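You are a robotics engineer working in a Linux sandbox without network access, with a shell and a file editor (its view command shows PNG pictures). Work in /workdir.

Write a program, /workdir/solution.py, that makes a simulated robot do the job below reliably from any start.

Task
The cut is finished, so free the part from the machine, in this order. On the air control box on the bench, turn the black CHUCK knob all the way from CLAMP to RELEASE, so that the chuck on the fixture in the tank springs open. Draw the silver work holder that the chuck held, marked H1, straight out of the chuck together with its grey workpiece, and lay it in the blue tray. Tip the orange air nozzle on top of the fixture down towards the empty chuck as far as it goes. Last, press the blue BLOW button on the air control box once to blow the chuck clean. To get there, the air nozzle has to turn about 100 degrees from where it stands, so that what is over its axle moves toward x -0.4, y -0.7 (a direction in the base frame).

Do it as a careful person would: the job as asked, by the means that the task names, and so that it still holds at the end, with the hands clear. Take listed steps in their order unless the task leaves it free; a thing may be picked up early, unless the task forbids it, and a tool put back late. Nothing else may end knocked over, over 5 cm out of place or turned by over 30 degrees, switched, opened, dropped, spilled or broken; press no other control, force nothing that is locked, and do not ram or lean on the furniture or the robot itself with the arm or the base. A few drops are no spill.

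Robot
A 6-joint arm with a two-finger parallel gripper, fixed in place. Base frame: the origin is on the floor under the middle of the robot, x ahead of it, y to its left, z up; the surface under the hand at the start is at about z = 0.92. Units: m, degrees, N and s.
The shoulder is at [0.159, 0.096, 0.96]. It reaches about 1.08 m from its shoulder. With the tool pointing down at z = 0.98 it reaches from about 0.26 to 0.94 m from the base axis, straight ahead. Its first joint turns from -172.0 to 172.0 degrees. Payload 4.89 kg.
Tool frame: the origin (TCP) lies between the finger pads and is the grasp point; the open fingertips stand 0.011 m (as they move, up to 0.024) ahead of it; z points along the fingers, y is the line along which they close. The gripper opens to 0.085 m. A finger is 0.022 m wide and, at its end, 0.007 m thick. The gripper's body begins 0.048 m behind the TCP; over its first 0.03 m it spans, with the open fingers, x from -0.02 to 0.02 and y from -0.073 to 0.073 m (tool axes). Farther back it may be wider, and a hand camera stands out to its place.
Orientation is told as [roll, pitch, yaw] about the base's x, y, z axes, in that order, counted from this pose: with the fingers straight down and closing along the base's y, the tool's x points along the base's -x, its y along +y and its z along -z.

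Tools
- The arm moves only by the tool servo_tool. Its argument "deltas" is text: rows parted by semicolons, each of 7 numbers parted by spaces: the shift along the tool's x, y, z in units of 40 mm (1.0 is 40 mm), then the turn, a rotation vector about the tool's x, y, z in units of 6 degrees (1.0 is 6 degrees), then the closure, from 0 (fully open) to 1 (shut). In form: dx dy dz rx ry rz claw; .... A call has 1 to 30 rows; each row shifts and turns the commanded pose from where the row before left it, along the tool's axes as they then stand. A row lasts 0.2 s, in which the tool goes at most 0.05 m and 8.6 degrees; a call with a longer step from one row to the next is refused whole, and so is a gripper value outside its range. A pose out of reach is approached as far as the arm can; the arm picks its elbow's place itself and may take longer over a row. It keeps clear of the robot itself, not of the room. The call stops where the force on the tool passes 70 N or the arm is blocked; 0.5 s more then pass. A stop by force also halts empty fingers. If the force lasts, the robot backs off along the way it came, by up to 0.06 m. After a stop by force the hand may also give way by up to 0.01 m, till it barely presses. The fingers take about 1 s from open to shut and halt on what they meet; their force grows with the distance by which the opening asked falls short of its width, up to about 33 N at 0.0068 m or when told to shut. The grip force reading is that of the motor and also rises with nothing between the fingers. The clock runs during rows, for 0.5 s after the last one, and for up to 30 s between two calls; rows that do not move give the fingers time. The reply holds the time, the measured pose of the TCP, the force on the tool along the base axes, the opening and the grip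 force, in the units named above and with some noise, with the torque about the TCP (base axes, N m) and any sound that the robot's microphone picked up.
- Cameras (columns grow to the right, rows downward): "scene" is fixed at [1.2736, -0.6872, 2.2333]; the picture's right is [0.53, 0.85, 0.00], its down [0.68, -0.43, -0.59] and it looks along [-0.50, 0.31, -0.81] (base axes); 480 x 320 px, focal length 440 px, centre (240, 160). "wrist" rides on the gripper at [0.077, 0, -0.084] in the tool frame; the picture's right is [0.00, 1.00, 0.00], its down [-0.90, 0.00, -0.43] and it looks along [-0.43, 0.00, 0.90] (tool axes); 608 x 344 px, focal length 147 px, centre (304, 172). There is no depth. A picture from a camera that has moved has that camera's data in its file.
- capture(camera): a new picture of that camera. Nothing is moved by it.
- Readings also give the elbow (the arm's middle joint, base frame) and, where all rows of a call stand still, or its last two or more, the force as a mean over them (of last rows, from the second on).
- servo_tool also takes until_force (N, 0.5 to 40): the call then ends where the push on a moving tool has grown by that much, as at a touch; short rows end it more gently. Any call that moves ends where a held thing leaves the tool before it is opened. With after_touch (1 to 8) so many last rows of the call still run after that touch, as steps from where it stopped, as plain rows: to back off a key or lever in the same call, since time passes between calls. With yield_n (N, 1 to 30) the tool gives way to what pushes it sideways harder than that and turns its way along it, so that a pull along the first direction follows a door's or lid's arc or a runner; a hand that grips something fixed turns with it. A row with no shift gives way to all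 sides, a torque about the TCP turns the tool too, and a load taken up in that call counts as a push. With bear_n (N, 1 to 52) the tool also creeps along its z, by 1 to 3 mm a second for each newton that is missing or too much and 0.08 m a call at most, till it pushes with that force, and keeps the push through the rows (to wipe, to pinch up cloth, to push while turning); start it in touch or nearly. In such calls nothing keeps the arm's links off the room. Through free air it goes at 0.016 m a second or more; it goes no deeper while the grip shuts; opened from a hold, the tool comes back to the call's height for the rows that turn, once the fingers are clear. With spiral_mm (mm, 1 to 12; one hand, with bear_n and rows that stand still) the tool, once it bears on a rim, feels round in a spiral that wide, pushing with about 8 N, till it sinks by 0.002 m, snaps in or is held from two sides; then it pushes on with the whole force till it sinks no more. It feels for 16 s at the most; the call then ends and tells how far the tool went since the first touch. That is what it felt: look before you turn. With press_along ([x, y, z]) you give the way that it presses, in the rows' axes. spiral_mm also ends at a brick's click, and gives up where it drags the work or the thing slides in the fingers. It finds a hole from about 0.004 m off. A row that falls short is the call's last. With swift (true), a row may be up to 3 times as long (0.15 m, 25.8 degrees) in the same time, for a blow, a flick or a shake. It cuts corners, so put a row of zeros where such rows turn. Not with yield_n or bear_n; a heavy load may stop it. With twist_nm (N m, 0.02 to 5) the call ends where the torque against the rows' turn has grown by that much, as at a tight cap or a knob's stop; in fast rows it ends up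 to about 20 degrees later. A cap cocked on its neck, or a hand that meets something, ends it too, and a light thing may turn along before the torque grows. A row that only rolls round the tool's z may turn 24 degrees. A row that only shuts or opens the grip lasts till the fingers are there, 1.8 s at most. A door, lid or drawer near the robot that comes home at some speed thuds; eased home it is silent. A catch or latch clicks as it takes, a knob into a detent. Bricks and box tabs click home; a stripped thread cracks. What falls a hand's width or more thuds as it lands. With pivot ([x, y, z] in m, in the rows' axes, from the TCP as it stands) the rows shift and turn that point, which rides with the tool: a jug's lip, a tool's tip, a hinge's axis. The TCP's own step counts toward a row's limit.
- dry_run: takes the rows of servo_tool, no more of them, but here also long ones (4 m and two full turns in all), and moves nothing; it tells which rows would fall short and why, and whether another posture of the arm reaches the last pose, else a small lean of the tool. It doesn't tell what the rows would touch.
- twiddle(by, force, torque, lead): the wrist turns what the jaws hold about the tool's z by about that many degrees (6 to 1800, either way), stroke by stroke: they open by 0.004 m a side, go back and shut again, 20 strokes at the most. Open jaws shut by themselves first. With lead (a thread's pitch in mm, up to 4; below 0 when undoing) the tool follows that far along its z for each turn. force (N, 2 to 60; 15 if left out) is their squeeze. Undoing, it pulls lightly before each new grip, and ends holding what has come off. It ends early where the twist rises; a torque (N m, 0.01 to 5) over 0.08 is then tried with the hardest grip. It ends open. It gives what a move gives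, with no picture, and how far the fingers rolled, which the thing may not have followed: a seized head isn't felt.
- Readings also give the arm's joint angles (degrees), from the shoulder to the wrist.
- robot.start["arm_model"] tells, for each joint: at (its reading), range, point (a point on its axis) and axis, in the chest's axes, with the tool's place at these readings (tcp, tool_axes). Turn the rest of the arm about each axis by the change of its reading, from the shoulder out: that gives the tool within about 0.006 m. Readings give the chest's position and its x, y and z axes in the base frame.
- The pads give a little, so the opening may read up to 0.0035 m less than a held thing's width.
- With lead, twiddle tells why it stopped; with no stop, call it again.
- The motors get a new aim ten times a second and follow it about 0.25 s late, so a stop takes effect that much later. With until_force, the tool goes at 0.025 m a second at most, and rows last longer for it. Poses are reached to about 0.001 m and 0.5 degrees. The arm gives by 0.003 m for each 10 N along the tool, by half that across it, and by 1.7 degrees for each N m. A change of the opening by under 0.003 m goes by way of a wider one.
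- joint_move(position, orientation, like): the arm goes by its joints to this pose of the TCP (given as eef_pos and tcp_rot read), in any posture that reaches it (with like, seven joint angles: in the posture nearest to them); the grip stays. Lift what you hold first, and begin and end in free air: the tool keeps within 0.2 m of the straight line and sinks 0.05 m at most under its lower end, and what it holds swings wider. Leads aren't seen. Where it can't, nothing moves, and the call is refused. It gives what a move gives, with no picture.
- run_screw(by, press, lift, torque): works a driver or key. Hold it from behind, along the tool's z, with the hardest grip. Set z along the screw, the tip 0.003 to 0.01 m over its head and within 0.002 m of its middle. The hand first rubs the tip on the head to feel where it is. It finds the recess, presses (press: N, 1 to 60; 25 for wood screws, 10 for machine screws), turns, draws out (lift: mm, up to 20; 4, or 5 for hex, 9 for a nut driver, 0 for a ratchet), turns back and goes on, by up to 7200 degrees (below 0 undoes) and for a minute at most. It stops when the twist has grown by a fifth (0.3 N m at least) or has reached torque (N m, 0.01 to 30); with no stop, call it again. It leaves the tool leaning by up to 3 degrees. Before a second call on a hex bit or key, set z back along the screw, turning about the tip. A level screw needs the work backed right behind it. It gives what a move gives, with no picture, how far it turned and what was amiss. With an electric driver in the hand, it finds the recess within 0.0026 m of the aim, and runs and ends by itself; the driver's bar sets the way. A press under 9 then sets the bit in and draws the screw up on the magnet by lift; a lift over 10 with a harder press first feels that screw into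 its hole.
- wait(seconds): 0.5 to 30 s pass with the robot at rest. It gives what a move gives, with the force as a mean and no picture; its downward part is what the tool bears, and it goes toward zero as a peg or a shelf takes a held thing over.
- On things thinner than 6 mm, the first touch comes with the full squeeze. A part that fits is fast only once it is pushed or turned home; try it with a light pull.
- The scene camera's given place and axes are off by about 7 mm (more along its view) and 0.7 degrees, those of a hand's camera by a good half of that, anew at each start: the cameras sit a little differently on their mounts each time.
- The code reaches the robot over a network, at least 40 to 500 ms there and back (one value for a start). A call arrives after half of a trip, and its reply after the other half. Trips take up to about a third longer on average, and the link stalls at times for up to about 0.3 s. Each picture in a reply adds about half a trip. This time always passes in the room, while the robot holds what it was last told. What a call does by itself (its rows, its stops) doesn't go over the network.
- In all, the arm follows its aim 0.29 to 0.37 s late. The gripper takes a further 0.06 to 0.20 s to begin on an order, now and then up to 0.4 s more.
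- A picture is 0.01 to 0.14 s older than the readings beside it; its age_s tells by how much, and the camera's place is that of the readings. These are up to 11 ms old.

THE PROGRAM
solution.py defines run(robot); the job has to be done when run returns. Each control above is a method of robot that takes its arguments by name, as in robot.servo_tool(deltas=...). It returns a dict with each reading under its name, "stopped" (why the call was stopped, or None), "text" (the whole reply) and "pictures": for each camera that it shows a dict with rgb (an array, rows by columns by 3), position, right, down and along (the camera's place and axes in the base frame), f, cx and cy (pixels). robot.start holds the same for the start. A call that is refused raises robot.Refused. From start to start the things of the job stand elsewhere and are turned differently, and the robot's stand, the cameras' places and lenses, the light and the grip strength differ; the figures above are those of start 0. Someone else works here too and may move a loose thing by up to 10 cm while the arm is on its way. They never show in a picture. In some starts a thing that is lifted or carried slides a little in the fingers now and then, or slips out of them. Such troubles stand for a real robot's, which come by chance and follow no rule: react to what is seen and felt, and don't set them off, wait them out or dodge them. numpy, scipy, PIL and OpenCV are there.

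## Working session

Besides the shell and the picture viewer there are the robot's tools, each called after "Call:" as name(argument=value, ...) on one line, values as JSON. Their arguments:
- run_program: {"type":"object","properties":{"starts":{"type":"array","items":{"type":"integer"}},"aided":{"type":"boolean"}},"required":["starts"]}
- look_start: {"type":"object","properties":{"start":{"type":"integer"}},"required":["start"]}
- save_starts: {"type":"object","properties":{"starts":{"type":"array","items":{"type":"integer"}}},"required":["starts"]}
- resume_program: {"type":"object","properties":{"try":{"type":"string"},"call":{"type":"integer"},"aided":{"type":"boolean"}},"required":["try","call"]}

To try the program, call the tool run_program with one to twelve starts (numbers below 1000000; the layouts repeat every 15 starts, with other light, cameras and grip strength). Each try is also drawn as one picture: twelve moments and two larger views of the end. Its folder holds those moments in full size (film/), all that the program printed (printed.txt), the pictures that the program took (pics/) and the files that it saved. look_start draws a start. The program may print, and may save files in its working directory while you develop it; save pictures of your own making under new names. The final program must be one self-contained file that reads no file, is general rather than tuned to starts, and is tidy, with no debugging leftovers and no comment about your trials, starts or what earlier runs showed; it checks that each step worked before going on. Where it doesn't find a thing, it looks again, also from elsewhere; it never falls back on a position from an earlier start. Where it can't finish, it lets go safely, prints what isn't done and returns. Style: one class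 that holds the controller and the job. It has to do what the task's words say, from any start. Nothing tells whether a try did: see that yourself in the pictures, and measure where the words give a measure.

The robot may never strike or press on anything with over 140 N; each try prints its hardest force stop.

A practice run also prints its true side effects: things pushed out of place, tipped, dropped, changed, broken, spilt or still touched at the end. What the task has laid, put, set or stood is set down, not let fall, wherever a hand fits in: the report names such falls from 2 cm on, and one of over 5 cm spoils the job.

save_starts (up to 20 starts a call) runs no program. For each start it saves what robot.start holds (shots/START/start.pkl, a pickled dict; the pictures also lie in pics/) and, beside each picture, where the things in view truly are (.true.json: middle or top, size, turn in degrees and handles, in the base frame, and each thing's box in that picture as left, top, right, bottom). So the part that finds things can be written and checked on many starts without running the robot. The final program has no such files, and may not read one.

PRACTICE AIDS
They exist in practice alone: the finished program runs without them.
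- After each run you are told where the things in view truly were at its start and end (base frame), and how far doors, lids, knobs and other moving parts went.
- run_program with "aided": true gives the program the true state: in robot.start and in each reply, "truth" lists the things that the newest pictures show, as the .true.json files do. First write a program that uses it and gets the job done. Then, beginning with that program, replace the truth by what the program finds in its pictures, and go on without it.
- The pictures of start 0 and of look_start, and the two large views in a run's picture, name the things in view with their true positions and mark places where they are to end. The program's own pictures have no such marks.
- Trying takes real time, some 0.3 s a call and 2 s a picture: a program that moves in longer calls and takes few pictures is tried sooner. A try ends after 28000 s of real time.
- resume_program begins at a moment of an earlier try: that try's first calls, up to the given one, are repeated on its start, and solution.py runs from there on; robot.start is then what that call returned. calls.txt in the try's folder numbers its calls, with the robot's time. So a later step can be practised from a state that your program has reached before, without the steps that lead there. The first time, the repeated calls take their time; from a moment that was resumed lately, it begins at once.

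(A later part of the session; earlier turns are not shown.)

```bash
cd /workdir && ls && wc -l main.py && cat main.py | sed -n 1,420p
```

```text
__pycache__
base_explore.py
cal004.npy
col.py
dbg.py
dump.py
exp.py
fake.py
fit1.py
fit2.py
fit3.py
k2.py
k3.py
k4.py
k5.py
k6.py
kin.py
lib.py
main.py
mk.sh
mont.py
off.py
p1.py
p2.py
p3.py
pics
rep.py
runs
shots
show.py
solution.py
start0
t1.py
t2.py
t3.py
vis.py
930 main.py
"""Release the chuck, lay the work holder in the tray, tip the air nozzle and blow.

Lengths are in metres and angles in degrees. A pose is a pair (position, axes).
A frame is an upright pose, [x, y, z, yaw], in the robot's base frame. The
constants give the shapes of the things; where they stand is found in pictures.
"""
import cv2
import numpy as np
from scipy.ndimage import gaussian_filter1d, map_coordinates
from scipy.optimize import least_squares
from scipy.spatial.transform import Rotation

X, Y, Z = np.eye(3)
DOWN = np.diag([-1.0, 1.0, -1.0])
BENCH_Z = 0.92

# Colours: hue, hue tolerance, least saturation, least chroma.
COLOURS = {
    "red": (2, 10, 0.38, 0.10),
    "orange": (23, 13, 0.42, 0.19),
    "yellow": (58, 10, 0.42, 0.20),
    "blue": (223, 12, 0.28, 0.07),
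}

# Control box. Origin: the CHUCK knob's axle on the white plate; x to CLAMP, y to RELEASE.
PLATE_Z = BENCH_Z + 0.05
PLATE = np.array([[-0.049, -0.0924, 0], [0.049, -0.0924, 0],
                  [0.049, 0.1368, 0], [-0.049, 0.1368, 0]])
BUTTON = np.array([-0.008, -0.065, 0.012])
KNOB_TURN = 90
RED_KNOB = np.array([0.001, 0.088, 0.013])
FIN = np.array([[x, y, z] for x in (-0.015, 0.021)
                for y in (-0.0045, 0.0045) for z in (0.004, 0.027)])

# Machine. Origin: the nozzle's ball joint; the chuck opens to -y, the tank's back is at +x.
NOZZLE_Z = 0.988
NOZZLE_TURN = 100
NOZZLE_AXIS = np.array([0.7703, 0.2163, -0.5999])
SPOUT = np.array([[-0.0011, -0.0006, 0.0016, 0.0090], [0.0075, -0.0084, 0.0091, 0.0071],
                  [0.0162, -0.0162, 0.0166, 0.0058], [0.0251, -0.0243, 0.0243, 0.0028]])
SOCKET = np.array([[-0.0016, 0.0093, 0.0093, 0.0041], [0.0003, 0.0169, 0.0043, 0.0069],
                   [-0.0067, 0.0164, 0.0089, 0.0050]])
CHUCK_MOUTH = np.array([0.0, -0.109, -0.073])
POST_CAP = ([-0.290, 0.128, 0.142], [-0.235, 0.238, 0.142])
FRONT_RAIL = ([-0.248, -0.40, -0.163], [-0.248, 0.05, -0.163])
BENCH_BEGINS = 0.25
TALL_THINGS = np.array([
    [[-0.295, 0.090, -1], [-0.200, 0.242, 0.142]],    # yellow post
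    [[-0.210, 0.210, -1], [0.660, 0.252, 0.130]],     # wall between tank and bench
    [[-0.210, 0.090, -1], [-0.090, 0.220, 0.040]],    # block behind the post
    [[0.135, -0.750, 0.240], [0.800, -0.070, 0.660]],  # cover of the machine's head
    [[-0.290, -0.950, -1], [0.660, 0.210, -0.115]],   # work table
    [[-0.270, 0.250, -1], [1.000, 2.000, -0.068]],    # bench
])
LOW_THINGS = np.array([
    [[-0.040, -0.040, -1], [0.040, 0.070, 0.030]],    # nozzle and its fitting
    [[-0.040, -0.250, -1], [0.040, 0.000, -0.035]],   # chuck
    [[-0.270, 0.250, -1], [1.000, 2.000, 0.010]],     # whatever stands on the bench
])

# Work holder with its workpiece. Origin: where they balance; y runs to the spigot.
BALANCE = np.array([0.0, -0.057, 0.0])    # seen from the chuck's mouth
HOLDER_MIDDLE = 0.007
HOLDER_WIDTH = 0.05
HOLDER_WEIGHT = 7.0
HOLDER_SIDES = [([x, a, z], [x, b, z]) for x in (-0.025, 0.025)
                for a, b, z in ((-0.078, -0.010, 0.013), (0.0, 0.038, 0.025))]
HOLDER_TOPS = [    # half width, front, back and height of both parts: lying flat, or on its side
    [(0.025, -0.082, -0.010, 0.013), (0.025, -0.004, 0.040, 0.025)],
    [(0.013, -0.082, -0.010, 0.025), (0.025, -0.004, 0.040, 0.025)]]
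HOLDER_CORNERS = np.array([[-0.025, -0.082, 0], [0.025, -0.082, 0],
                           [-0.025, 0.05, 0], [0.025, 0.05, 0], [0, 0.096, 0]])
DRAW = 0.07                               # this far out, the spigot is clear of the chuck
SAG = 0.002                               # the arm gives this much under the weight
DROOP = 7.0                               # the spigot's play in the open chuck

TRAY_SIZE = (0.24, 0.17)
TRAY_WALL = 0.01
TRAY_RIM_Z = BENCH_Z + 0.03
LYING_Z = BENCH_Z + 0.003 + HOLDER_WIDTH / 2    # of the holder's axis in the tray

# Robot: link lengths, and balls (x, y, z, radius in the tool frame) round the hand.
UPPER_ARM, FOREARM, WRIST_SIDE, WRIST_LINK, HAND = 0.425, 0.392, 0.134, 0.1, 0.242
HAND_BALLS = np.array([[0.08, 0, -0.09, 0.035], [0, 0.05, -0.06, 0.028], [0, -0.05, -0.06, 0.028],
                       [0, 0.045, 0, 0.015], [0, -0.045, 0, 0.015], [0, 0, 0.012, 0.015]])
TIP = np.array([0.011, 0.007, 0.024])     # a corner of the shut fingertips
MAST = (-0.06, -0.155, 0.03)              # x, y and radius of the mast on the robot's stand
OPEN, ROUND_HOLDER, ROUND_FIN, SHUT = 0.0, 0.15, 0.72, 1.0    # closures of the fingers
HOVER = 0.11                              # height from which the holder is taken and set down
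ROOM = 0.022                              # clearance that counts as ample

# What the fingers hide in the wrist picture, open and round the holder (left half).
OPEN_HAND = [(304, 344), (50, 344), (170, 230), (200, 220), (236, 186), (266, 186),
             (266, 262), (304, 262)]
FULL_HAND = [(304, 344), (60, 344), (200, 222), (236, 214), (248, 186), (240, 70), (304, 70)]


def turn(axis, degrees):
    return Rotation.from_rotvec(np.radians(degrees) * np.asarray(axis)).as_matrix()


def unit(v):
    return v / np.linalg.norm(v, axis=-1, keepdims=True)


def bearing(v):
    return np.degrees(np.arctan2(v[1], v[0]))


def wrap(degrees):
    return (degrees + 180) % 360 - 180


def place(frame, points):
    """Points of a frame, in the base frame."""
    return np.asarray(points, float) @ turn(Z, frame[3]).T + frame[:3]


def hand_axes(heading, lean=0.0, roll=0.0):
    """Tool axes with the fingers leaning from straight down towards a heading."""
    return turn(Z, heading) @ turn(Y, -lean) @ DOWN @ turn(Z, roll)


def raised(pose, height):
    return pose[0] + height * Z, pose[1]


def chain(balls, count=8):
    """Balls set closely along the line through the given ones."""
    return np.vstack([np.linspace(a, b, count) for a, b in zip(balls, balls[1:])])


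class Unloader:
    """The controller and the job. A step that can't be done raises RuntimeError."""

    def __init__(self, robot):
        self.robot = robot
        self.reading = robot.start
        self.aim = self.pose()
        self.closure = 0.0
        self.shoulder = np.add(robot.start["chest position"], robot.start["arm_model"]["point"][0])
        self.mount = np.zeros(6)    # the wrist camera's shift and turn on its mount
        self.machine = None
        self.box = None
        self.tray = None
        self.held = None            # the holder's pose in the tool frame while it is gripped

    # ------------------------------------------------------------------ motion

    def pose(self):
        axes = Rotation.from_euler("xyz", self.reading["tcp_rot"], degrees=True).as_matrix()
        return np.array(self.reading["eef_pos"]), axes @ DOWN

    def force(self):
        return np.array(self.reading.get("mean force", self.reading["wrist_force"]))

    def follow(self, poses, step=0.03, rest=0, **guard):
        """Go through poses in straight lines. True if the guard ended the move at a touch."""
        rows, (p, axes) = [], self.aim
        for q, goal in poses:
            spin = Rotation.from_matrix(axes.T @ goal).as_rotvec(degrees=True)
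            n = int(np.ceil(max(np.linalg.norm(q - p) / step, np.linalg.norm(spin) / 8, 1)))
            for i in range(n):
                shift = (axes @ turn(spin, i / n)).T @ (q - p) / n
                rows.append([*shift / 0.04, *spin / n / 6, self.closure])
            p, axes = q, goal
        rows += [[0] * 6 + [self.closure]] * rest
        self.aim = p, axes
        for i in range(0, len(rows), 30):
            text = "; ".join(" ".join(f"{v:.5f}" for v in row) for row in rows[i:i + 30])
            self.reading = self.robot.servo_tool(deltas=text, **guard)
            why = self.reading["stopped"]
            if not why and "out of reach" in self.reading["text"]:
                why = "the pose is out of reach"
            if why:
                self.aim = self.pose()
                if guard and "asked" in why:
                    return True
                raise RuntimeError(f"a move was stopped: {why}")
        return False

    def move(self, pose, step=0.03):
        """Go straight to a pose through free air and come to rest there."""
        self.aim = self.pose()
        self.follow([pose], step, rest=2)

    def feel(self, pose, force):
        """Go slowly to a pose. True if something that stays put stops the tool on the way."""
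        for _ in range(5):
            before = self.pose()[0]
            if not self.follow([pose], step=0.005, until_force=force):
                return False
            if np.linalg.norm(self.pose()[0] - before) < 0.003:
                break
        return True

    def approach(self, pose, name):
        """Go exactly to a pose that lies close to a thing but doesn't touch it."""
        for _ in range(3):
            self.aim = self.pose()
            if self.follow([pose], step=0.005, rest=2, until_force=12):
                raise RuntimeError(f"something is in the fingers' way at the {name}")
            if np.linalg.norm(self.pose()[0] - pose[0]) < 0.0013:
                break
        self.aim = self.pose()

    def grip(self, closure):
        self.closure = closure
        self.follow([], rest=3)

    def travel(self, goal):
        """Go to a pose by the simplest route that keeps clear of the machine."""
        def merit(route):
            gaps = self.clearances([start] + route, low=True)
            ramp = 0.004 * np.arange(-2, len(gaps) - 2)
            wanted = np.clip(np.minimum(gaps[0] + ramp, gaps[-1] + ramp[::-1]), 0.005, 0.05)
            return (gaps / wanted)[1:].min()

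        start = self.aim = self.pose()
        routes = [self.between(start, goal)]
        for height in (1.23, 1.28):
            for radius in (0.7, 0.6, 0.5, 0.42):
                up, down = (self.gate(pose, height, radius) for pose in (start, goal))
                routes.append(self.between(start, up) + self.between(up, down, swing=True)
                              + self.between(down, goal))
        self.follow(self.first_good(routes, merit, 1.0), step=0.045, rest=2)

    def gate(self, pose, height, radius):
        """An upright pose above the given one, at most at this radius from the shoulder."""
        out, pan, _, heading = self.posture(pose)[:4]
        p = self.shoulder + turn(Z, pan) @ X * min(max(out, 0.5), radius)
        return np.r_[p[:2], height], hand_axes(heading)

    def posture(self, pose):
        """A pose as radius, bearing, height, heading (within the wrist's range) and lean."""
        p, axes = pose
        out = p - self.shoulder
        hinge = np.cross(-Z, axes[:, 2])
        sine = np.linalg.norm(hinge)
        lean = hinge * np.degrees(np.arctan2(sine, -axes[2, 2])) / max(sine, 1e-9)
        middle = bearing(out) - 12
        heading = middle + wrap(bearing(-turn(lean, -1) @ axes[:, 0]) - middle)
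        return np.r_[np.hypot(*out[:2]), bearing(out), p[2], heading, lean]

    def between(self, start, goal, swing=False):
        """Poses from start to goal, in a line or swinging round the first joint."""
        a, b = self.posture(start), self.posture(goal)
        spin = abs(b[3] - a[3]) + np.linalg.norm(b[4:] - a[4:])
        n = int(np.ceil(max(np.linalg.norm(goal[0] - start[0]) / 0.035, spin / 7.5, 1)))
        poses = []
        for share in np.arange(1, n + 1) / n:
            c, p = a + share * (b - a), start[0] + share * (goal[0] - start[0])
            if swing:
                p[:2] = (self.shoulder + turn(Z, c[1]) @ X * c[0])[:2]
            poses.append((p, turn(c[4:], 1) @ hand_axes(c[3])))
        return poses

    def clearances(self, poses, low=False):
        """The room that the arm has at each pose: to the machine and to its own limits."""
        p, axes = (np.array(part) for part in zip(*poses))
        along = axes[:, :, 2]
        wrist = p - HAND * along
        out = wrist - self.shoulder
        pan = np.arctan2(out[:, 1], out[:, 0]) - np.arcsin(
            np.minimum(1, WRIST_SIDE / np.hypot(out[:, 0], out[:, 1])))
        ahead = np.outer(np.cos(pan), X) + np.outer(np.sin(pan), Y)
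        side = np.cross(Z, ahead)
        link = unit(np.cross(along, side))
        cuff = wrist - WRIST_LINK * link - WRIST_SIDE * side
        span = np.linalg.norm(cuff - self.shoulder, axis=1)
        bend = (UPPER_ARM ** 2 + span ** 2 - FOREARM ** 2) / (2 * UPPER_ARM * span)
        rise = np.arccos(np.clip(bend, -1, 1)) + np.arctan2(
            (cuff - self.shoulder)[:, 2], ((cuff - self.shoulder) * ahead).sum(1))
        elbow = self.shoulder + UPPER_ARM * (np.cos(rise)[:, None] * ahead
                                             + np.outer(np.sin(rise), Z))
        links = [(self.shoulder + 0.138 * side, elbow + 0.138 * side, 0.055),
                 (elbow + 0.02 * side, elbow + 0.147 * side, 0.06), (elbow, cuff, 0.045),
                 (cuff - 0.025 * side, cuff + WRIST_SIDE * side, 0.045),
                 (wrist - (WRIST_LINK + 0.025) * link, wrist, 0.045),
                 (wrist - 0.025 * along, p - 0.09 * along, 0.042)]
        balls = [(c, r) for a, b, r in links for c in np.linspace(a, b, 20)]
        hand = list(HAND_BALLS if low else HAND_BALLS[:3])
        if low and self.held:
            hand += [np.r_[self.held[0] + y * self.held[1][:, 1], 0.03] for y in (-0.06, 0, 0.07)]
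        balls += [(p + axes @ ball[:3], ball[3]) for ball in hand]
        centres, radii = (np.array(part) for part in zip(*balls))
        to_mast = np.linalg.norm(centres[..., :2] - MAST[:2], axis=-1) - MAST[2]
        centres = ((centres - self.machine[:3]) @ turn(Z, self.machine[3]))[:, :, None]
        things = np.vstack([TALL_THINGS, LOW_THINGS]) if low else TALL_THINGS
        outside = np.maximum(things[:, 0] - centres, centres - things[:, 1])
        to_things = np.linalg.norm(np.maximum(outside, 0), axis=-1) + np.minimum(outside.max(-1), 0)
        gaps = np.minimum(to_things.min(-1), to_mast) - radii[:, None]
        roll = np.degrees(np.arccos(np.clip(-(link * axes[:, :, 0]).sum(1), -1, 1)))
        skew = np.degrees(np.arcsin(np.abs((along * side).sum(1))))
        spare_turn = np.array([174 - roll, 75 - skew, 168 - np.degrees(np.abs(pan))])
        spare_reach = UPPER_ARM + FOREARM - span
        return np.vstack([gaps, 0.7 * spare_reach, 0.003 * spare_turn]).min(0)

    @staticmethod
    def first_good(options, merit, enough):
        """The first option with enough merit, else the best one that has any."""
        merits = []
        for option in options:
            merits.append(merit(option))
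            if merits[-1] >= enough:
                break
        if max(merits) <= 0:
            raise RuntimeError("the arm can't get there without touching the machine")
        return options[int(np.argmax(merits))]

    def choose(self, options, poses_of, low=False, room=ROOM):
        """The first option whose poses leave the arm ample room, else the one that leaves most."""
        return self.first_good(options, lambda o: self.clearances(poses_of(o), low).min(), room)

    # ----------------------------------------------------------------- cameras

    def view(self, picture, camera):
        """A picture with its colours balanced and the part that the hand hides marked."""
        rgb = picture["rgb"].astype(np.float32) / 255
        sample = rgb[::3, ::3].reshape(-1, 3)
        least, most = sample.min(1), sample.max(1)
        grey = sample[(least > 0.1) & (most < 0.94) & (least > 0.65 * most)]
        if len(grey):
            rgb /= np.median(grey / grey.mean(1, keepdims=True), axis=0)
        hidden = np.zeros(rgb.shape[:2], np.uint8)
        if camera == "wrist":
            cv2.fillPoly(hidden, [np.array(FULL_HAND if self.held else OPEN_HAND)], 1)
            hidden = hidden | hidden[:, ::-1]
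        return dict(picture, rgb=rgb, hsv=cv2.cvtColor(rgb, cv2.COLOR_RGB2HSV),
                    hidden=hidden, camera=camera)

    def look(self, camera="wrist"):
        return self.view(self.robot.capture(camera=camera)["pictures"][camera], camera)

    def look_from(self, poses):
        """A wrist picture from the first of these poses that suits the arm."""
        self.travel(self.choose(poses, lambda pose: [pose], low=True))
        return self.look()

    def camera(self, view):
        axes = np.stack([view["right"], view["down"], view["along"]], axis=1)
        mount = self.mount if view["camera"] == "wrist" else np.zeros(6)
        return view["position"] + axes @ mount[:3], axes @ turn(mount[3:], 1)

    def project(self, view, points):
        origin, axes = self.camera(view)
        seen = (points - origin) @ axes
        centre = [view["cx"] - 0.5, view["cy"] - 0.5]
        return seen[..., :2] / np.maximum(seen[..., 2:], 1e-3) * view["f"] + centre

    def rays(self, view, pixels):
        origin, axes = self.camera(view)
        flat = (np.asarray(pixels) - [view["cx"] - 0.5, view["cy"] - 0.5]) / view["f"]
        return origin, unit(flat @ axes[:, :2].T + axes[:, 2])

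    @staticmethod
    def sample(image, pixels, outside=0.0):
        return map_coordinates(np.asarray(image, np.float32), [pixels[..., 1], pixels[..., 0]],
                               order=1, cval=outside)

    @staticmethod
    def mask(view, colour):
        hue, tolerance, saturation, chroma = COLOURS[colour]
        h, s, v = cv2.split(view["hsv"])
        return (np.abs(wrap(h - hue)) < tolerance) & (s > saturation) & (s * v > chroma)

    def blobs(self, view, colour, height, least, most):
        """Places at a height of a colour's patches whose size lies between least and most."""
        _, _, stats, middles = cv2.connectedComponentsWithStats(np.uint8(self.mask(view, colour)))
        found = []
        for area, middle in zip(stats[1:, cv2.CC_STAT_AREA], middles[1:]):
            origin, ray = self.rays(view, middle)
            if area >= 2 and ray[2] < -0.15:
                distance, slant = (height - origin[2]) / ray[2], ray @ view["along"]
                if least < np.sqrt(area * slant ** 3) * distance / view["f"] < most:
                    found.append(origin + distance * ray)
        return found

    # ----------------------------------------------------------------- finding

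    def spot_machine(self, view):
        """The machine's rough frame: an orange nozzle with the yellow post and rail beside it."""
        yellow = self.mask(view, "yellow") * view["hsv"][..., 2]
        (x0, y0, z), (x1, y1, _) = POST_CAP
        cap = [[x, y, z] for x in np.linspace(x0, x1, 5) for y in np.linspace(y0, y1, 9)]
        rail = np.linspace(*FRONT_RAIL, 40)
        best, best_score = None, 0.45
        for spot in self.blobs(view, "orange", NOZZLE_Z + 0.007, 0.01, 0.04):
            frames = [np.r_[spot - turn(Z, yaw) @ [0.006, -0.002, 0.007], yaw]
                      for yaw in range(-180, 180, 2)]
            seen = [self.sample(yellow, self.project(view, np.array([place(f, part) for f in frames])))
                    for part in (cap, rail)]
            scores = gaussian_filter1d(seen[0].mean(1) + 0.7 * seen[1].mean(1), 1, mode="wrap")
            if scores.max() > best_score:
                best, best_score = frames[int(scores.argmax())], scores.max()
        return best

    def spot_box(self, view):
        """The box's rough frame: a red knob and a blue button on a white plate."""
        light = view["rgb"].min(2)
        border = [[x, y, 0] for x in (-0.03, 0.03) for y in np.linspace(-0.08, 0.12, 12)]
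        best, best_score = None, 0.4
        for red in self.blobs(view, "red", PLATE_Z + RED_KNOB[2], 0.012, 0.05):
            for blue in self.blobs(view, "blue", PLATE_Z + BUTTON[2], 0.007, 0.035):
                error = abs(np.linalg.norm(red - blue) - np.linalg.norm(RED_KNOB - BUTTON))
                yaw = bearing(red - blue) - bearing(RED_KNOB - BUTTON)
                frame = np.r_[(red + blue - turn(Z, yaw) @ (RED_KNOB + BUTTON)) / 2, yaw]
                pixels = self.project(view, place(frame, border))
                score = np.median(self.sample(light, pixels)) - 3 * error
                if error < 0.025 and score > best_score:
                    best, best_score = frame, score
        return best

    def spot_tray(self, view):
        """The tray's frame: the rectangle of its size that best covers a large blue patch."""
        cell, half = 0.002, 150
        blue = self.mask(view, "blue") & (view["hidden"] == 0)
        votes = np.where(blue, 1.0, np.where(view["hidden"], 0.0, -0.5))
        steps = np.arange(-half, half + 1) * cell
        grid = np.stack(np.meshgrid(steps, steps, [0.0]), axis=-1)[:, :, 0]
```

```bash
cd /workdir && sed -n 420,930p main.py
```

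```text
        grid = np.stack(np.meshgrid(steps, steps, [0.0]), axis=-1)[:, :, 0]
        size = tuple(int(side / cell) | 1 for side in TRAY_SIZE)
        best, best_score = None, 0.08
        for spot in self.blobs(view, "blue", TRAY_RIM_Z, 0.04, 0.3):
            if np.linalg.norm(spot - self.shoulder) > 1.15:
                continue
            top = self.sample(votes, self.project(view, spot + grid))
            for yaw in np.arange(-90, 90, 1.5):
                spin = cv2.getRotationMatrix2D((half, half), yaw, 1)
                scores = cv2.blur(cv2.warpAffine(top, spin, top.shape), size,
                                  borderType=cv2.BORDER_CONSTANT)
                if scores.max() > best_score:
                    best_score = scores.max()
                    middle = grid[scores >= 0.997 * best_score].mean(0)
                    best = np.r_[place(np.r_[spot, yaw], middle), yaw]
        return best

    def spot_holder(self, views, near):
        """The pose of a holder that lies near a place, by the straight edges of its top faces."""
        cell, half = 0.002, 140
        steps = np.arange(-half, half + 1) * cell
        grid = np.stack(np.meshgrid(steps, steps, [0.0]), axis=-1)[:, :, 0]
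        middle = np.r_[near[:2], LYING_Z]
        heights = {z for faces in HOLDER_TOPS for *_, z in faces}
        tops = {z: [] for z in heights}
        from_box = ((middle + grid - self.box[:3]) @ turn(Z, self.box[3]))[..., :2]
        on_box = ((from_box > PLATE[0, :2] - 0.025) & (from_box < PLATE[2, :2] + 0.025)).all(-1)
        for view in views:
            for z in heights:
                pixels = self.project(view, middle + grid + z * Z)
                tops[z].append(np.where(on_box | (self.sample(view["hidden"], pixels, 1) > 0),
                                        np.nan, self.sample(np.sqrt(view["rgb"][..., 0]), pixels)))

        def edge(slopes, x, y, width, length):
            """For each place of the holder, how plainly one of its edges shows."""
            size = int(width / cell) | 1, int(length / cell) | 1
            plain = np.mean([np.sqrt(np.abs(cv2.blur(slope, size))) for slope in slopes], axis=0)
            return np.roll(plain, (-round(y / cell), -round(x / cell)), axis=(0, 1))

        best, best_score = None, 0.0
        for yaw in np.arange(0, 360, 3):
            spin = cv2.getRotationMatrix2D((half, half), float(yaw), 1)
            slopes = {z: np.nan_to_num([np.gradient(cv2.warpAffine(
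                top, spin, top.shape, borderValue=np.nan)) for top in tops[z]]) for z in heights}
            for faces in HOLDER_TOPS:
                edges = []
                for x, front, back, z in faces:
                    edges += [edge(slopes[z][:, 1], side, (front + back) / 2, 0, back - front)
                              for side in (-x, x)] + [edge(slopes[z][:, 0], 0, front, 2 * x, 0)]
                scores = np.mean(edges, axis=0) + np.min(edges, axis=0)
                if scores.max() > best_score:
                    best_score = scores.max()
                    spot = grid[np.unravel_index(scores.argmax(), scores.shape)]
                    best = place(np.r_[middle, yaw], spot), turn(Z, yaw)
        self.score = best_score
        return best

    def search(self, spot, name, views):
        """Spot a thing in these views, or else look round for it from high up."""
        places = [None] + [self.shoulder + turn(Z, pan) @ [0.5, 0, 0.34]
                           for pan in (0, 40, 80, 20, -40, -80)]
        for p in places:
            if p is not None:
                goal = p, hand_axes(bearing(p - self.shoulder))
                start = self.aim = self.pose()
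                up = self.gate(start, p[2], 0.6)
                self.follow(self.between(start, up) + self.between(up, goal, swing=True), rest=2)
                views = (self.look(camera) for camera in ("wrist", "scene"))
            for view in views:
                frame = spot(view)
                if frame is not None:
                    return frame
        raise RuntimeError(f"the {name} was not found")

    def adjust(self, frame, height, misses, calibrate, scale):
        """Fit a frame, and the camera's mount if asked, so that its misses (pixels) vanish."""
        def residuals(x):
            if calibrate:
                self.mount = x[5:].copy()
            leeway = [0.03, 0.03, 0.002, 5.0, 1.0] + [0.006] * 3 + [0.6] * 3
            errors = misses(x[:4]) - x[4]
            errors = np.sign(errors) * scale * np.sqrt(np.log1p((errors / scale) ** 2))
            return np.r_[errors, np.r_[x[:4] - guess, x[4], self.mount] / leeway]

        guess = np.r_[frame[:2], height, frame[3]]
        x = np.r_[frame, 0.0, self.mount if calibrate else []]
        x = least_squares(residuals, x, x_scale="jac", max_nfev=30).x
        residuals(x)
        return x[:4], np.median(np.abs(misses(x[:4]) - x[4]))

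    def nozzle_outline(self, view):
        """Pixels round the orange patch that lies nearest to where the nozzle is expected."""
        _, labels, stats, middles = cv2.connectedComponentsWithStats(
            np.uint8(self.mask(view, "orange")))
        origin, rays = self.rays(view, middles[1:])
        aside = np.linalg.norm(np.cross(self.machine[:3] - origin, rays), axis=1)
        weights = stats[1:, cv2.CC_STAT_AREA] * (aside < 0.07)
        if not (weights > 20).any():
            return np.zeros((0, 2))
        patch = cv2.resize(np.float32(labels == 1 + weights.argmax()), None, fx=4, fy=4) > 0.5
        rings, _ = cv2.findContours(np.uint8(patch), cv2.RETR_EXTERNAL, cv2.CHAIN_APPROX_NONE)
        pixels = (max(rings, key=len)[::5, 0] + 0.5) / 4 - 0.5
        return pixels[self.sample(view["hidden"], pixels, 1) == 0]

    def nozzle_misses(self, view, outline, frame, angle=0.0):
        """How far, in pixels, the outline lies from that of a nozzle tipped by this angle."""
        spout = chain(SPOUT)
        spout[:, :3] = spout[:, :3] @ turn(NOZZLE_AXIS, angle).T
        balls = np.vstack([spout, chain(SOCKET)])
        origin, rays = self.rays(view, outline)
        aside = np.linalg.norm(np.cross(place(frame, balls[:, :3]) - origin, rays[:, None]), axis=2)
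        return (aside - balls[:, 3]).min(1) * view["f"] / np.linalg.norm(frame[:3] - origin)

    def contrast(self, view, lines, frames):
        """For each frame, how sharply the picture changes across these level lines."""
        grey = np.sqrt(view["rgb"].mean(2))
        total = 0.0
        for a, b in lines:
            across = 0.0012 * unit(np.cross(np.subtract(b, a), Z))
            pairs = np.linspace(a, b, 16)[:, None] + [across, -across]
            pixels = self.project(view, np.array([place(frame, pairs) for frame in frames]))
            shown = self.sample(view["hidden"], pixels, 1).max(2) == 0
            change = np.abs(np.diff(self.sample(grey, pixels))[..., 0])
            total = total + (np.sqrt(change) * shown).mean(1)
        return total / len(lines)

    def fit_machine(self, views, calibrate):
        """Place the machine by the nozzle's outline and turn it by the holder's sides."""
        outlines = [(view, self.nozzle_outline(view)) for view in views]
        outlines = [(view, outline) for view, outline in outlines if len(outline) > 20]
        if len(outlines) < 3:
            return False
        frame, miss = self.adjust(self.machine, NOZZLE_Z, lambda f: np.concatenate(
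            [self.nozzle_misses(view, outline, f) for view, outline in outlines]), calibrate, 1.0)
        trials = [np.r_[place(frame, X * shift), frame[3] + yaw]
                  for shift in np.linspace(-0.001, 0.001, 3) for yaw in np.arange(-7, 7, 0.1)]
        holders = [np.r_[place(trial, CHUCK_MOUTH + BALANCE), trial[3]] for trial in trials]
        scores = np.mean([self.contrast(view, HOLDER_SIDES, holders) for view in views], axis=0)
        self.machine = trials[int(scores.argmax())]
        return miss < 1.2 and scores.max() > max(0.12, 1.8 * np.median(scores))

    def plate_edge(self, view, a, b, reach):
        """Pixels, within reach of the line from a to b, at which the white plate begins."""
        points = np.linspace(a, b, 42)[1:-1]
        pixels = self.project(view, points)
        across = unit(self.project(view, points + 1e-3 * (b - a)) - pixels)[:, ::-1] * [1, -1]
        scans = pixels[:, None] + across[:, None] * np.arange(-reach, reach, 0.25)[:, None]
        rise = gaussian_filter1d(self.sample(view["rgb"].min(2), scans), 3, order=1, mode="nearest")
        near_peak = np.abs(np.arange(rise.shape[1]) - rise.argmax(1)[:, None]) < 7
        weights = np.maximum(rise - 0.6 * rise.max(1, keepdims=True), 1e-9) * near_peak
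        good = (self.sample(view["hidden"], scans, 1).max(1) == 0) & (rise.max(1) > 0.012)
        return ((scans * weights[..., None]).sum(1) / weights.sum(1, keepdims=True))[good]

    def fit_box(self, views):
        """Place the box, and calibrate the wrist camera, by the edges of the white plate."""
        def misses(frame):
            corners, errors = place(frame, PLATE), []
            for view, i, pixels in edges:
                origin, axes = self.camera(view)
                line = np.cross(corners[i - 1] - origin, corners[i] - origin) @ axes
                flat = pixels - [view["cx"] - 0.5, view["cy"] - 0.5]
                errors.append((flat @ line[:2] + view["f"] * line[2]) / np.hypot(*line[:2]))
            return np.concatenate(errors)

        for reach in (10, 6, 3, 3):
            corners = place(self.box, PLATE)
            edges = [(view, i, self.plate_edge(view, corners[i - 1], corners[i], reach))
                     for view in views for i in range(4)]
            if sum(len(pixels) for _, _, pixels in edges) < 50 * len(views):
                return False
            self.box, miss = self.adjust(self.box, PLATE_Z, misses, len(views) > 2, reach / 8)
        return miss < 0.4

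    def knob_angle(self, views):
        """How far the knob stands from CLAMP towards RELEASE."""
        angles = np.arange(-20, KNOB_TURN + 21)
        return angles[sum(self.knob_scores(view, angles) for view in views).argmax()]

    def knob_scores(self, view, angles):
        """For each angle, how well a knob that stands so covers the dark shape on the plate."""
        ring = np.array([turn(Z, a) @ X for a in range(0, 360, 15)])
        skirt = np.vstack([0.015 * ring, 0.015 * ring + 0.004 * Z])
        around = self.project(view, place(self.box, np.vstack([0.023 * ring + z * Z for z in (0, 0.028)])))
        corner, zoom = around.min(0), 120 / np.ptp(around, axis=0).max()
        pixels = corner + np.mgrid[:120, :120][::-1].transpose(1, 2, 0) / zoom
        light = self.sample(view["rgb"].min(2), pixels)

        def shape(*parts):
            image = np.zeros((120, 120), np.uint8)
            for part in parts:
                outline = (self.project(view, place(self.box, part)) - corner) * zoom
                cv2.fillConvexPoly(image, cv2.convexHull(np.int32(outline.round())), 1)
            return image > 0

        shapes = np.array([shape(skirt, FIN @ turn(Z, angle).T) for angle in angles])
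        swept = shapes.any(0) & (self.sample(view["hidden"], pixels, 1) == 0)
        dark = np.clip(0.65 * np.percentile(light, 70) - light, -0.15, 0.15) * swept
        return (shapes * dark).sum((1, 2))

    def nozzle_angle(self, view):
        """How far the nozzle is tipped."""
        outline = self.nozzle_outline(view)
        if len(outline) < 20:
            raise RuntimeError("the nozzle can't be seen")
        angles = np.arange(-10, NOZZLE_TURN + 16)
        misses = [np.abs(self.nozzle_misses(view, outline, self.machine, a)) for a in angles]
        return angles[np.minimum(misses, 4).mean(1).argmin()]

    def over_machine(self, x, y, z, heading):
        return [(place(self.machine, [x, y, z]), hand_axes(self.machine[3] - 45, lean, -45 - heading))
                for lean in (0, 10, 20)]

    def leans(self, least):
        """Headings and leans with which the hand may work on the box, the most upright first."""
        return [(self.box[3] + heading, lean)
                for lean in range(least, 51, 5) for heading in (10, 0, 20, 30)]

    def over_box(self, x, z, roll, least=0):
        return [(place(self.box, [x, 0, z]), hand_axes(heading, lean, roll))
                for heading, lean in self.leans(least)]

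    def survey(self):
        """Find the fixture and the box, roughly from afar and then exactly from close by."""
        start = [self.view(self.robot.start["pictures"][c], c) for c in ("scene", "wrist")]
        for views in (start, []):
            self.machine = self.search(self.spot_machine, "fixture", views)
            fixture = [self.look_from(self.over_machine(*spot)) for spot in (
                (-0.02, -0.05, 0.14, 0), (0, -0.04, 0.08, -80), (0, 0.02, 0.08, 90), (0, -0.06, 0.08, 90))]
            if self.fit_machine(fixture, calibrate=True):
                break
        else:
            raise RuntimeError("the fixture could not be measured")
        for views in (start, []):
            self.box = self.search(self.spot_box, "control box", views)
            close = [self.look_from(self.over_box(-0.1, 0.12, 0, 25))]
            seen = self.spot_box(close[0])
            self.box = self.box if seen is None else seen
            self.fit_box(close)
            close += [self.look_from(self.over_box(*spot)) for spot in (
                (-0.02, 0.11, -95), (-0.02, 0.09, 0, 30), (-0.02, 0.11, 95))]
            if self.fit_box(close) and self.fit_machine(fixture, calibrate=False):
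                break
        else:
            raise RuntimeError("the control box could not be measured")
        self.tray = self.search(self.spot_tray, "tray", [close[0]] + start)

    # -------------------------------------------------------------------- knob

    def knob_path(self, begin):
        """Poses that turn the knob's fin from an angle to past its stop, as squarely as may be."""
        def pose(angle, along):
            fin = turn(Z, self.box[3] + angle) @ X
            across = unit(np.cross(fin, along))
            axes = np.stack([np.cross(across, along), across, along], axis=1)
            return self.box[:3] + 0.002 * fin + 0.02 * Z - 0.016 * along, axes

        def squarest(angle):
            face = turn(Z, self.box[3] + min(angle, KNOB_TURN)) @ Y
            ways = [hand_axes(self.box[3] + heading, lean)[:, 2]
                    for heading in range(0, 91, 10) for lean in range(0, 51, 5)]
            ways.sort(key=lambda way: abs(way @ face) + 0.6 * np.hypot(*way[:2]))
            return self.choose(ways, lambda way: [raised(pose(angle, way), height)
                                                  for height in (0, 0.06)], room=0.015)

        angles = np.linspace(begin, KNOB_TURN + 14, 27)
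        ways = unit(np.linspace(squarest(angles[0]), squarest(angles[-1]), len(angles)))
        path = [pose(angle, way) for angle, way in zip(angles, ways)]
        corners = [[x * TIP[0], y * 0.019, TIP[2]] for x in (-1, 1) for y in (-1, 1)]
        lowest = min(p[2] + (corners @ axes[2]).min() for p, axes in path)
        return [raised(stage, max(0, self.box[2] + 0.006 - lowest)) for stage in path]

    def turn_knob(self):
        angle = 0
        for _ in range(4):
            path = self.knob_path(angle)
            self.travel(raised(path[0], 0.06))
            self.grip(ROUND_FIN)
            self.approach(path[0], "knob")
            self.grip(SHUT)
            if self.reading["width"] > 0.004 and not self.follow(path[1:19], twist_nm=1.2):
                self.follow(path[19:], twist_nm=0.4)
            self.grip(ROUND_FIN)
            p, axes = self.aim
            self.follow([(p - 0.015 * axes[:, 2], axes), raised(self.aim, 0.06)], step=0.015)
            self.grip(OPEN)
            angle = self.knob_angle([self.look(), self.look_from(self.over_box(-0.02, 0.11, -95))])
            if angle > KNOB_TURN - 7:
                return
        raise RuntimeError(f"the knob is turned by only about {angle} degrees")

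    # ------------------------------------------------------------------ holder

    @staticmethod
    def holding(holder, held):
        """The tool pose that goes with a pose of the holder, for this hold on it."""
        axes = holder[1] @ held[1].T
        return holder[0] - axes @ held[0], axes

    def holds(self):
        return abs(self.reading["width"] - HOLDER_WIDTH) < 0.008

    def in_chuck(self, droop=0.0, drawn=0.0):
        """The holder's pose in the chuck, hanging by an angle or drawn out by a length."""
        axes = turn(X, droop)
        return (place(self.machine, CHUCK_MOUTH + axes @ BALANCE - drawn * Y),
                turn(Z, self.machine[3]) @ axes)

    def in_tray(self):
        """Poses in which the holder may lie in the tray, the most central first."""
        poses = []
        for aside, skew in ((0, 0), (0, 15), (0, -15), (0.03, 0), (-0.03, 0), (0, 28), (0, -28)):
            for way in (90, -90):
                axes = turn(Z, self.tray[3] + way + skew)
                p = place(self.tray, aside * Y) - HOLDER_MIDDLE * axes[:, 1]
                poses.append((np.r_[p[:2], LYING_Z], axes))
        return poses

    def room_in_tray(self, holder):
        """How far a holder at this pose keeps from the tray's walls."""
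        corners = (holder[0] + HOLDER_CORNERS @ holder[1].T - self.tray[:3]) @ turn(Z, self.tray[3])
        return (np.divide(TRAY_SIZE, 2) - TRAY_WALL - np.abs(corners[:, :2])).min()

    def plan(self, holds, stations):
        """A hold and a pose in the tray that suit the arm there and at the holder's stations."""
        options = [(held, spot) for held in holds for spot in self.in_tray()]
        return self.choose(options, lambda option: [
            raised(self.holding(holder, option[0]), height)
            for holder in stations + [option[1]] for height in (0, HOVER)])

    @staticmethod
    def ways_to_hold(headings):
        """Holds from above at the point of balance, the most upright first."""
        grips = [hand_axes(heading, -lean).T for lean in (0, 10, 20, 28) for heading in headings]
        return [(-0.003 * axes[:, 2], axes) for axes in grips]

    def draw_holder(self):
        stations = [self.in_chuck(droop=DROOP), self.in_chuck(), self.in_chuck(drawn=DRAW)]
        held, _ = self.plan(self.ways_to_hold([90]), stations)
        hanging, level, drawn = (self.holding(holder, held) for holder in stations)
        self.travel(raised(hanging, HOVER))
        self.approach(hanging, "holder")
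        self.grip(SHUT)
        if not self.holds():
            raise RuntimeError("the fingers did not close on the holder")
        if self.feel(raised(level, SAG), force=25) or self.feel(raised(drawn, SAG), force=20):
            raise RuntimeError("the chuck does not let go of the holder")
        self.held = held
        self.move(raised(drawn, HOVER), step=0.02)
        if not self.holds():
            raise RuntimeError("the holder is no longer in the fingers")

    def see_tray(self):
        self.tray = self.search(self.spot_tray, "tray", (self.look(c) for c in ("wrist", "scene")))

    def see_holder(self, near):
        """Find the lying holder in pictures from both sides of a place, then from higher up."""
        heading = bearing(near - self.shoulder)
        for height in (0.13, 0.2):
            frame = np.r_[near[:2], LYING_Z + height, heading]
            views = [self.look_from([(place(frame, [back, side, 0]), hand_axes(heading, lean))
                                     for back, lean in ((0, 15), (0, 0), (-0.03, 25), (-0.06, 40))
                                     for side in (aside, 0, -aside / 2)]) for aside in (0.03, -0.03)]
            holder = self.spot_holder(views, near)
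            if holder:
                return holder
        raise RuntimeError("the holder can't be seen on the bench")

    def set_down(self, lowest):
        """Lower the holder, to this pose at most, till something else bears its weight."""
        for _ in range(6):
            if not self.follow([lowest], step=0.004, until_force=9):
                return False
            self.follow([raised(self.pose(), -0.003)], rest=3)
            if self.force()[2] > -0.4 * HOLDER_WEIGHT:
                return True
        return False

    def let_go(self):
        self.grip(ROUND_HOLDER)
        self.held = None
        self.move(raised(self.pose(), np.clip(1.23 - self.pose()[0][2], 0, HOVER)), step=0.02)
        self.grip(OPEN)

    def carry_to_tray(self):
        """Set the holder down where the tray was seen to stand just before."""
        for attempt in range(6):
            _, spot = self.plan([self.held], [])
            down = self.holding(spot, self.held)
            self.travel(raised(down, HOVER))
            self.move(raised(down, 0.07))
            self.see_tray()
            if self.room_in_tray(spot) > 0.008 and self.set_down(raised(down, -0.02)):
                # A high touch is the rim, or else a holder that has slid down in the fingers.
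                if self.pose()[0][2] - down[0][2] < 0.02 + 0.004 * attempt:
                    return
            self.move(raised(down, HOVER))
        raise RuntimeError("the holder could not be set down in the tray")

    def pick_up(self, holder):
        held, _ = self.plan(self.ways_to_hold([90, -90]), [holder])
        down = self.holding(holder, held)
        self.travel(raised(down, HOVER))
        if self.feel(down, force=8):
            self.move(raised(self.pose(), 0.012))
        self.grip(SHUT)
        if not self.holds():
            raise RuntimeError("the holder could not be picked up again")
        self.held = held
        self.move(raised(down, HOVER), step=0.015)

    def lay_holder(self):
        for _ in range(3):
            try:
                self.carry_to_tray()
            except RuntimeError:
                self.grip(SHUT)
                if self.holds():
                    raise
            last = self.pose()[0]
            self.let_go()
            if (last - self.machine[:3]) @ turn(Z, self.machine[3]) @ Y < BENCH_BEGINS:
                raise RuntimeError("the holder slipped out of the fingers over the tank")
            holder = self.see_holder(last)
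            self.see_tray()
            if self.room_in_tray(holder) > -0.006:
                return
            self.pick_up(holder)
        raise RuntimeError("the holder does not lie in the tray")

    # ------------------------------------------------------- nozzle and button

    def tip_nozzle(self):
        """Push the spout round its joint with an edge of the shut fingers, up to its stop."""
        def pose(axes, angle):
            spout = turn(Z, 44 + angle) @ -X
            edge = [TIP[0], TIP[1] * np.clip(3 * spout[0], -1, 1), 0.012]
            behind = 0.03 * spout - 0.0055 * np.cross(Z, spout)
            return self.machine[:3] + joint @ behind - axes @ edge, axes

        heading, lean = self.machine[3] + bearing(NOZZLE_AXIS), np.degrees(np.arccos(-NOZZLE_AXIS[2]))
        joint = hand_axes(heading, lean)
        ways = [hand_axes(heading + a, lean - b) for a, b in ((0, 0), (9, 0), (9, 8), (16, 8))]
        way = self.choose(ways, lambda w: [pose(w, a) for a in (-12, NOZZLE_TURN)], room=0.03)
        angle = 0
        for _ in range(3):
            self.travel(raised(pose(way, angle - 12), 0.07))
            self.grip(SHUT)
            self.approach(pose(way, angle - 12), "nozzle")
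            path = [pose(way, a) for a in np.linspace(angle - 8, NOZZLE_TURN + 22, 30)]
            at_stop = self.follow(path, until_force=8)
            self.move(pose(way, NOZZLE_TURN - 20))
            self.move(raised(self.aim, 0.07))
            self.grip(OPEN)
            angle = self.nozzle_angle(self.look_from(self.over_machine(0.01, -0.02, 0.085, 0)))
            if at_stop and angle > NOZZLE_TURN - 10:
                return
        raise RuntimeError(f"the nozzle is tipped by only about {angle} degrees")

    def press_blow(self):
        """Press the button home, once, with the lowest edge of the shut fingertips."""
        def pose(way, height):
            axes = hand_axes(*way)
            return place(self.box, BUTTON + [-0.002, 0, height]) - axes @ (TIP * [1, 0, 1]), axes

        way = self.choose(self.leans(25), lambda w: [pose(w, -0.005), pose(w, 0.07)], room=0.015)
        self.travel(pose(way, 0.07))
        self.grip(SHUT)
        self.approach(pose(way, 0.006), "button")
        touched = self.follow([pose(way, -0.018)], step=0.001, until_force=10)
        depth = pose(way, 0)[0][2] - self.pose()[0][2]
        clicked = "click" in self.reading["text"]
        self.move(pose(way, 0.07))
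        if not (clicked or touched and 0.0035 < depth < 0.009):
            raise RuntimeError("the button did not go in")

    # --------------------------------------------------------------------- job

    def withdraw(self):
        """Put down what is still held, and take the open hand up and away."""
        if self.held and self.holds():
            down = self.holding(self.plan([self.held], [])[1], self.held)
            self.travel(raised(down, HOVER))
            if not self.set_down(raised(down, -0.02)):
                raise RuntimeError("there is nothing to set the holder down on")
        if self.reading["width"] > 0.004:
            self.let_go()
        self.travel(self.gate(self.pose(), 1.23, 0.6))
        self.grip(OPEN)

    def work(self):
        steps = [(self.survey, "find the fixture, the control box and the tray"),
                 (self.turn_knob, "turn the CHUCK knob to RELEASE"),
                 (self.draw_holder, "draw the holder out of the chuck"),
                 (self.lay_holder, "lay the holder in the tray"),
                 (self.tip_nozzle, "tip the air nozzle down"),
                 (self.press_blow, "press BLOW")]
        try:
            while steps:
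                steps[0][0]()
                steps.pop(0)
        except (RuntimeError, self.robot.Refused) as trouble:
            print(f"Stopped, as {trouble}. Not done: {'; '.join(name for _, name in steps)}.")
        try:
            if self.machine is not None:
                self.withdraw()
        except (RuntimeError, self.robot.Refused) as trouble:
            print(f"The hand is not drawn back, as {trouble}.")


def run(robot):
    Unloader(robot).work()
```

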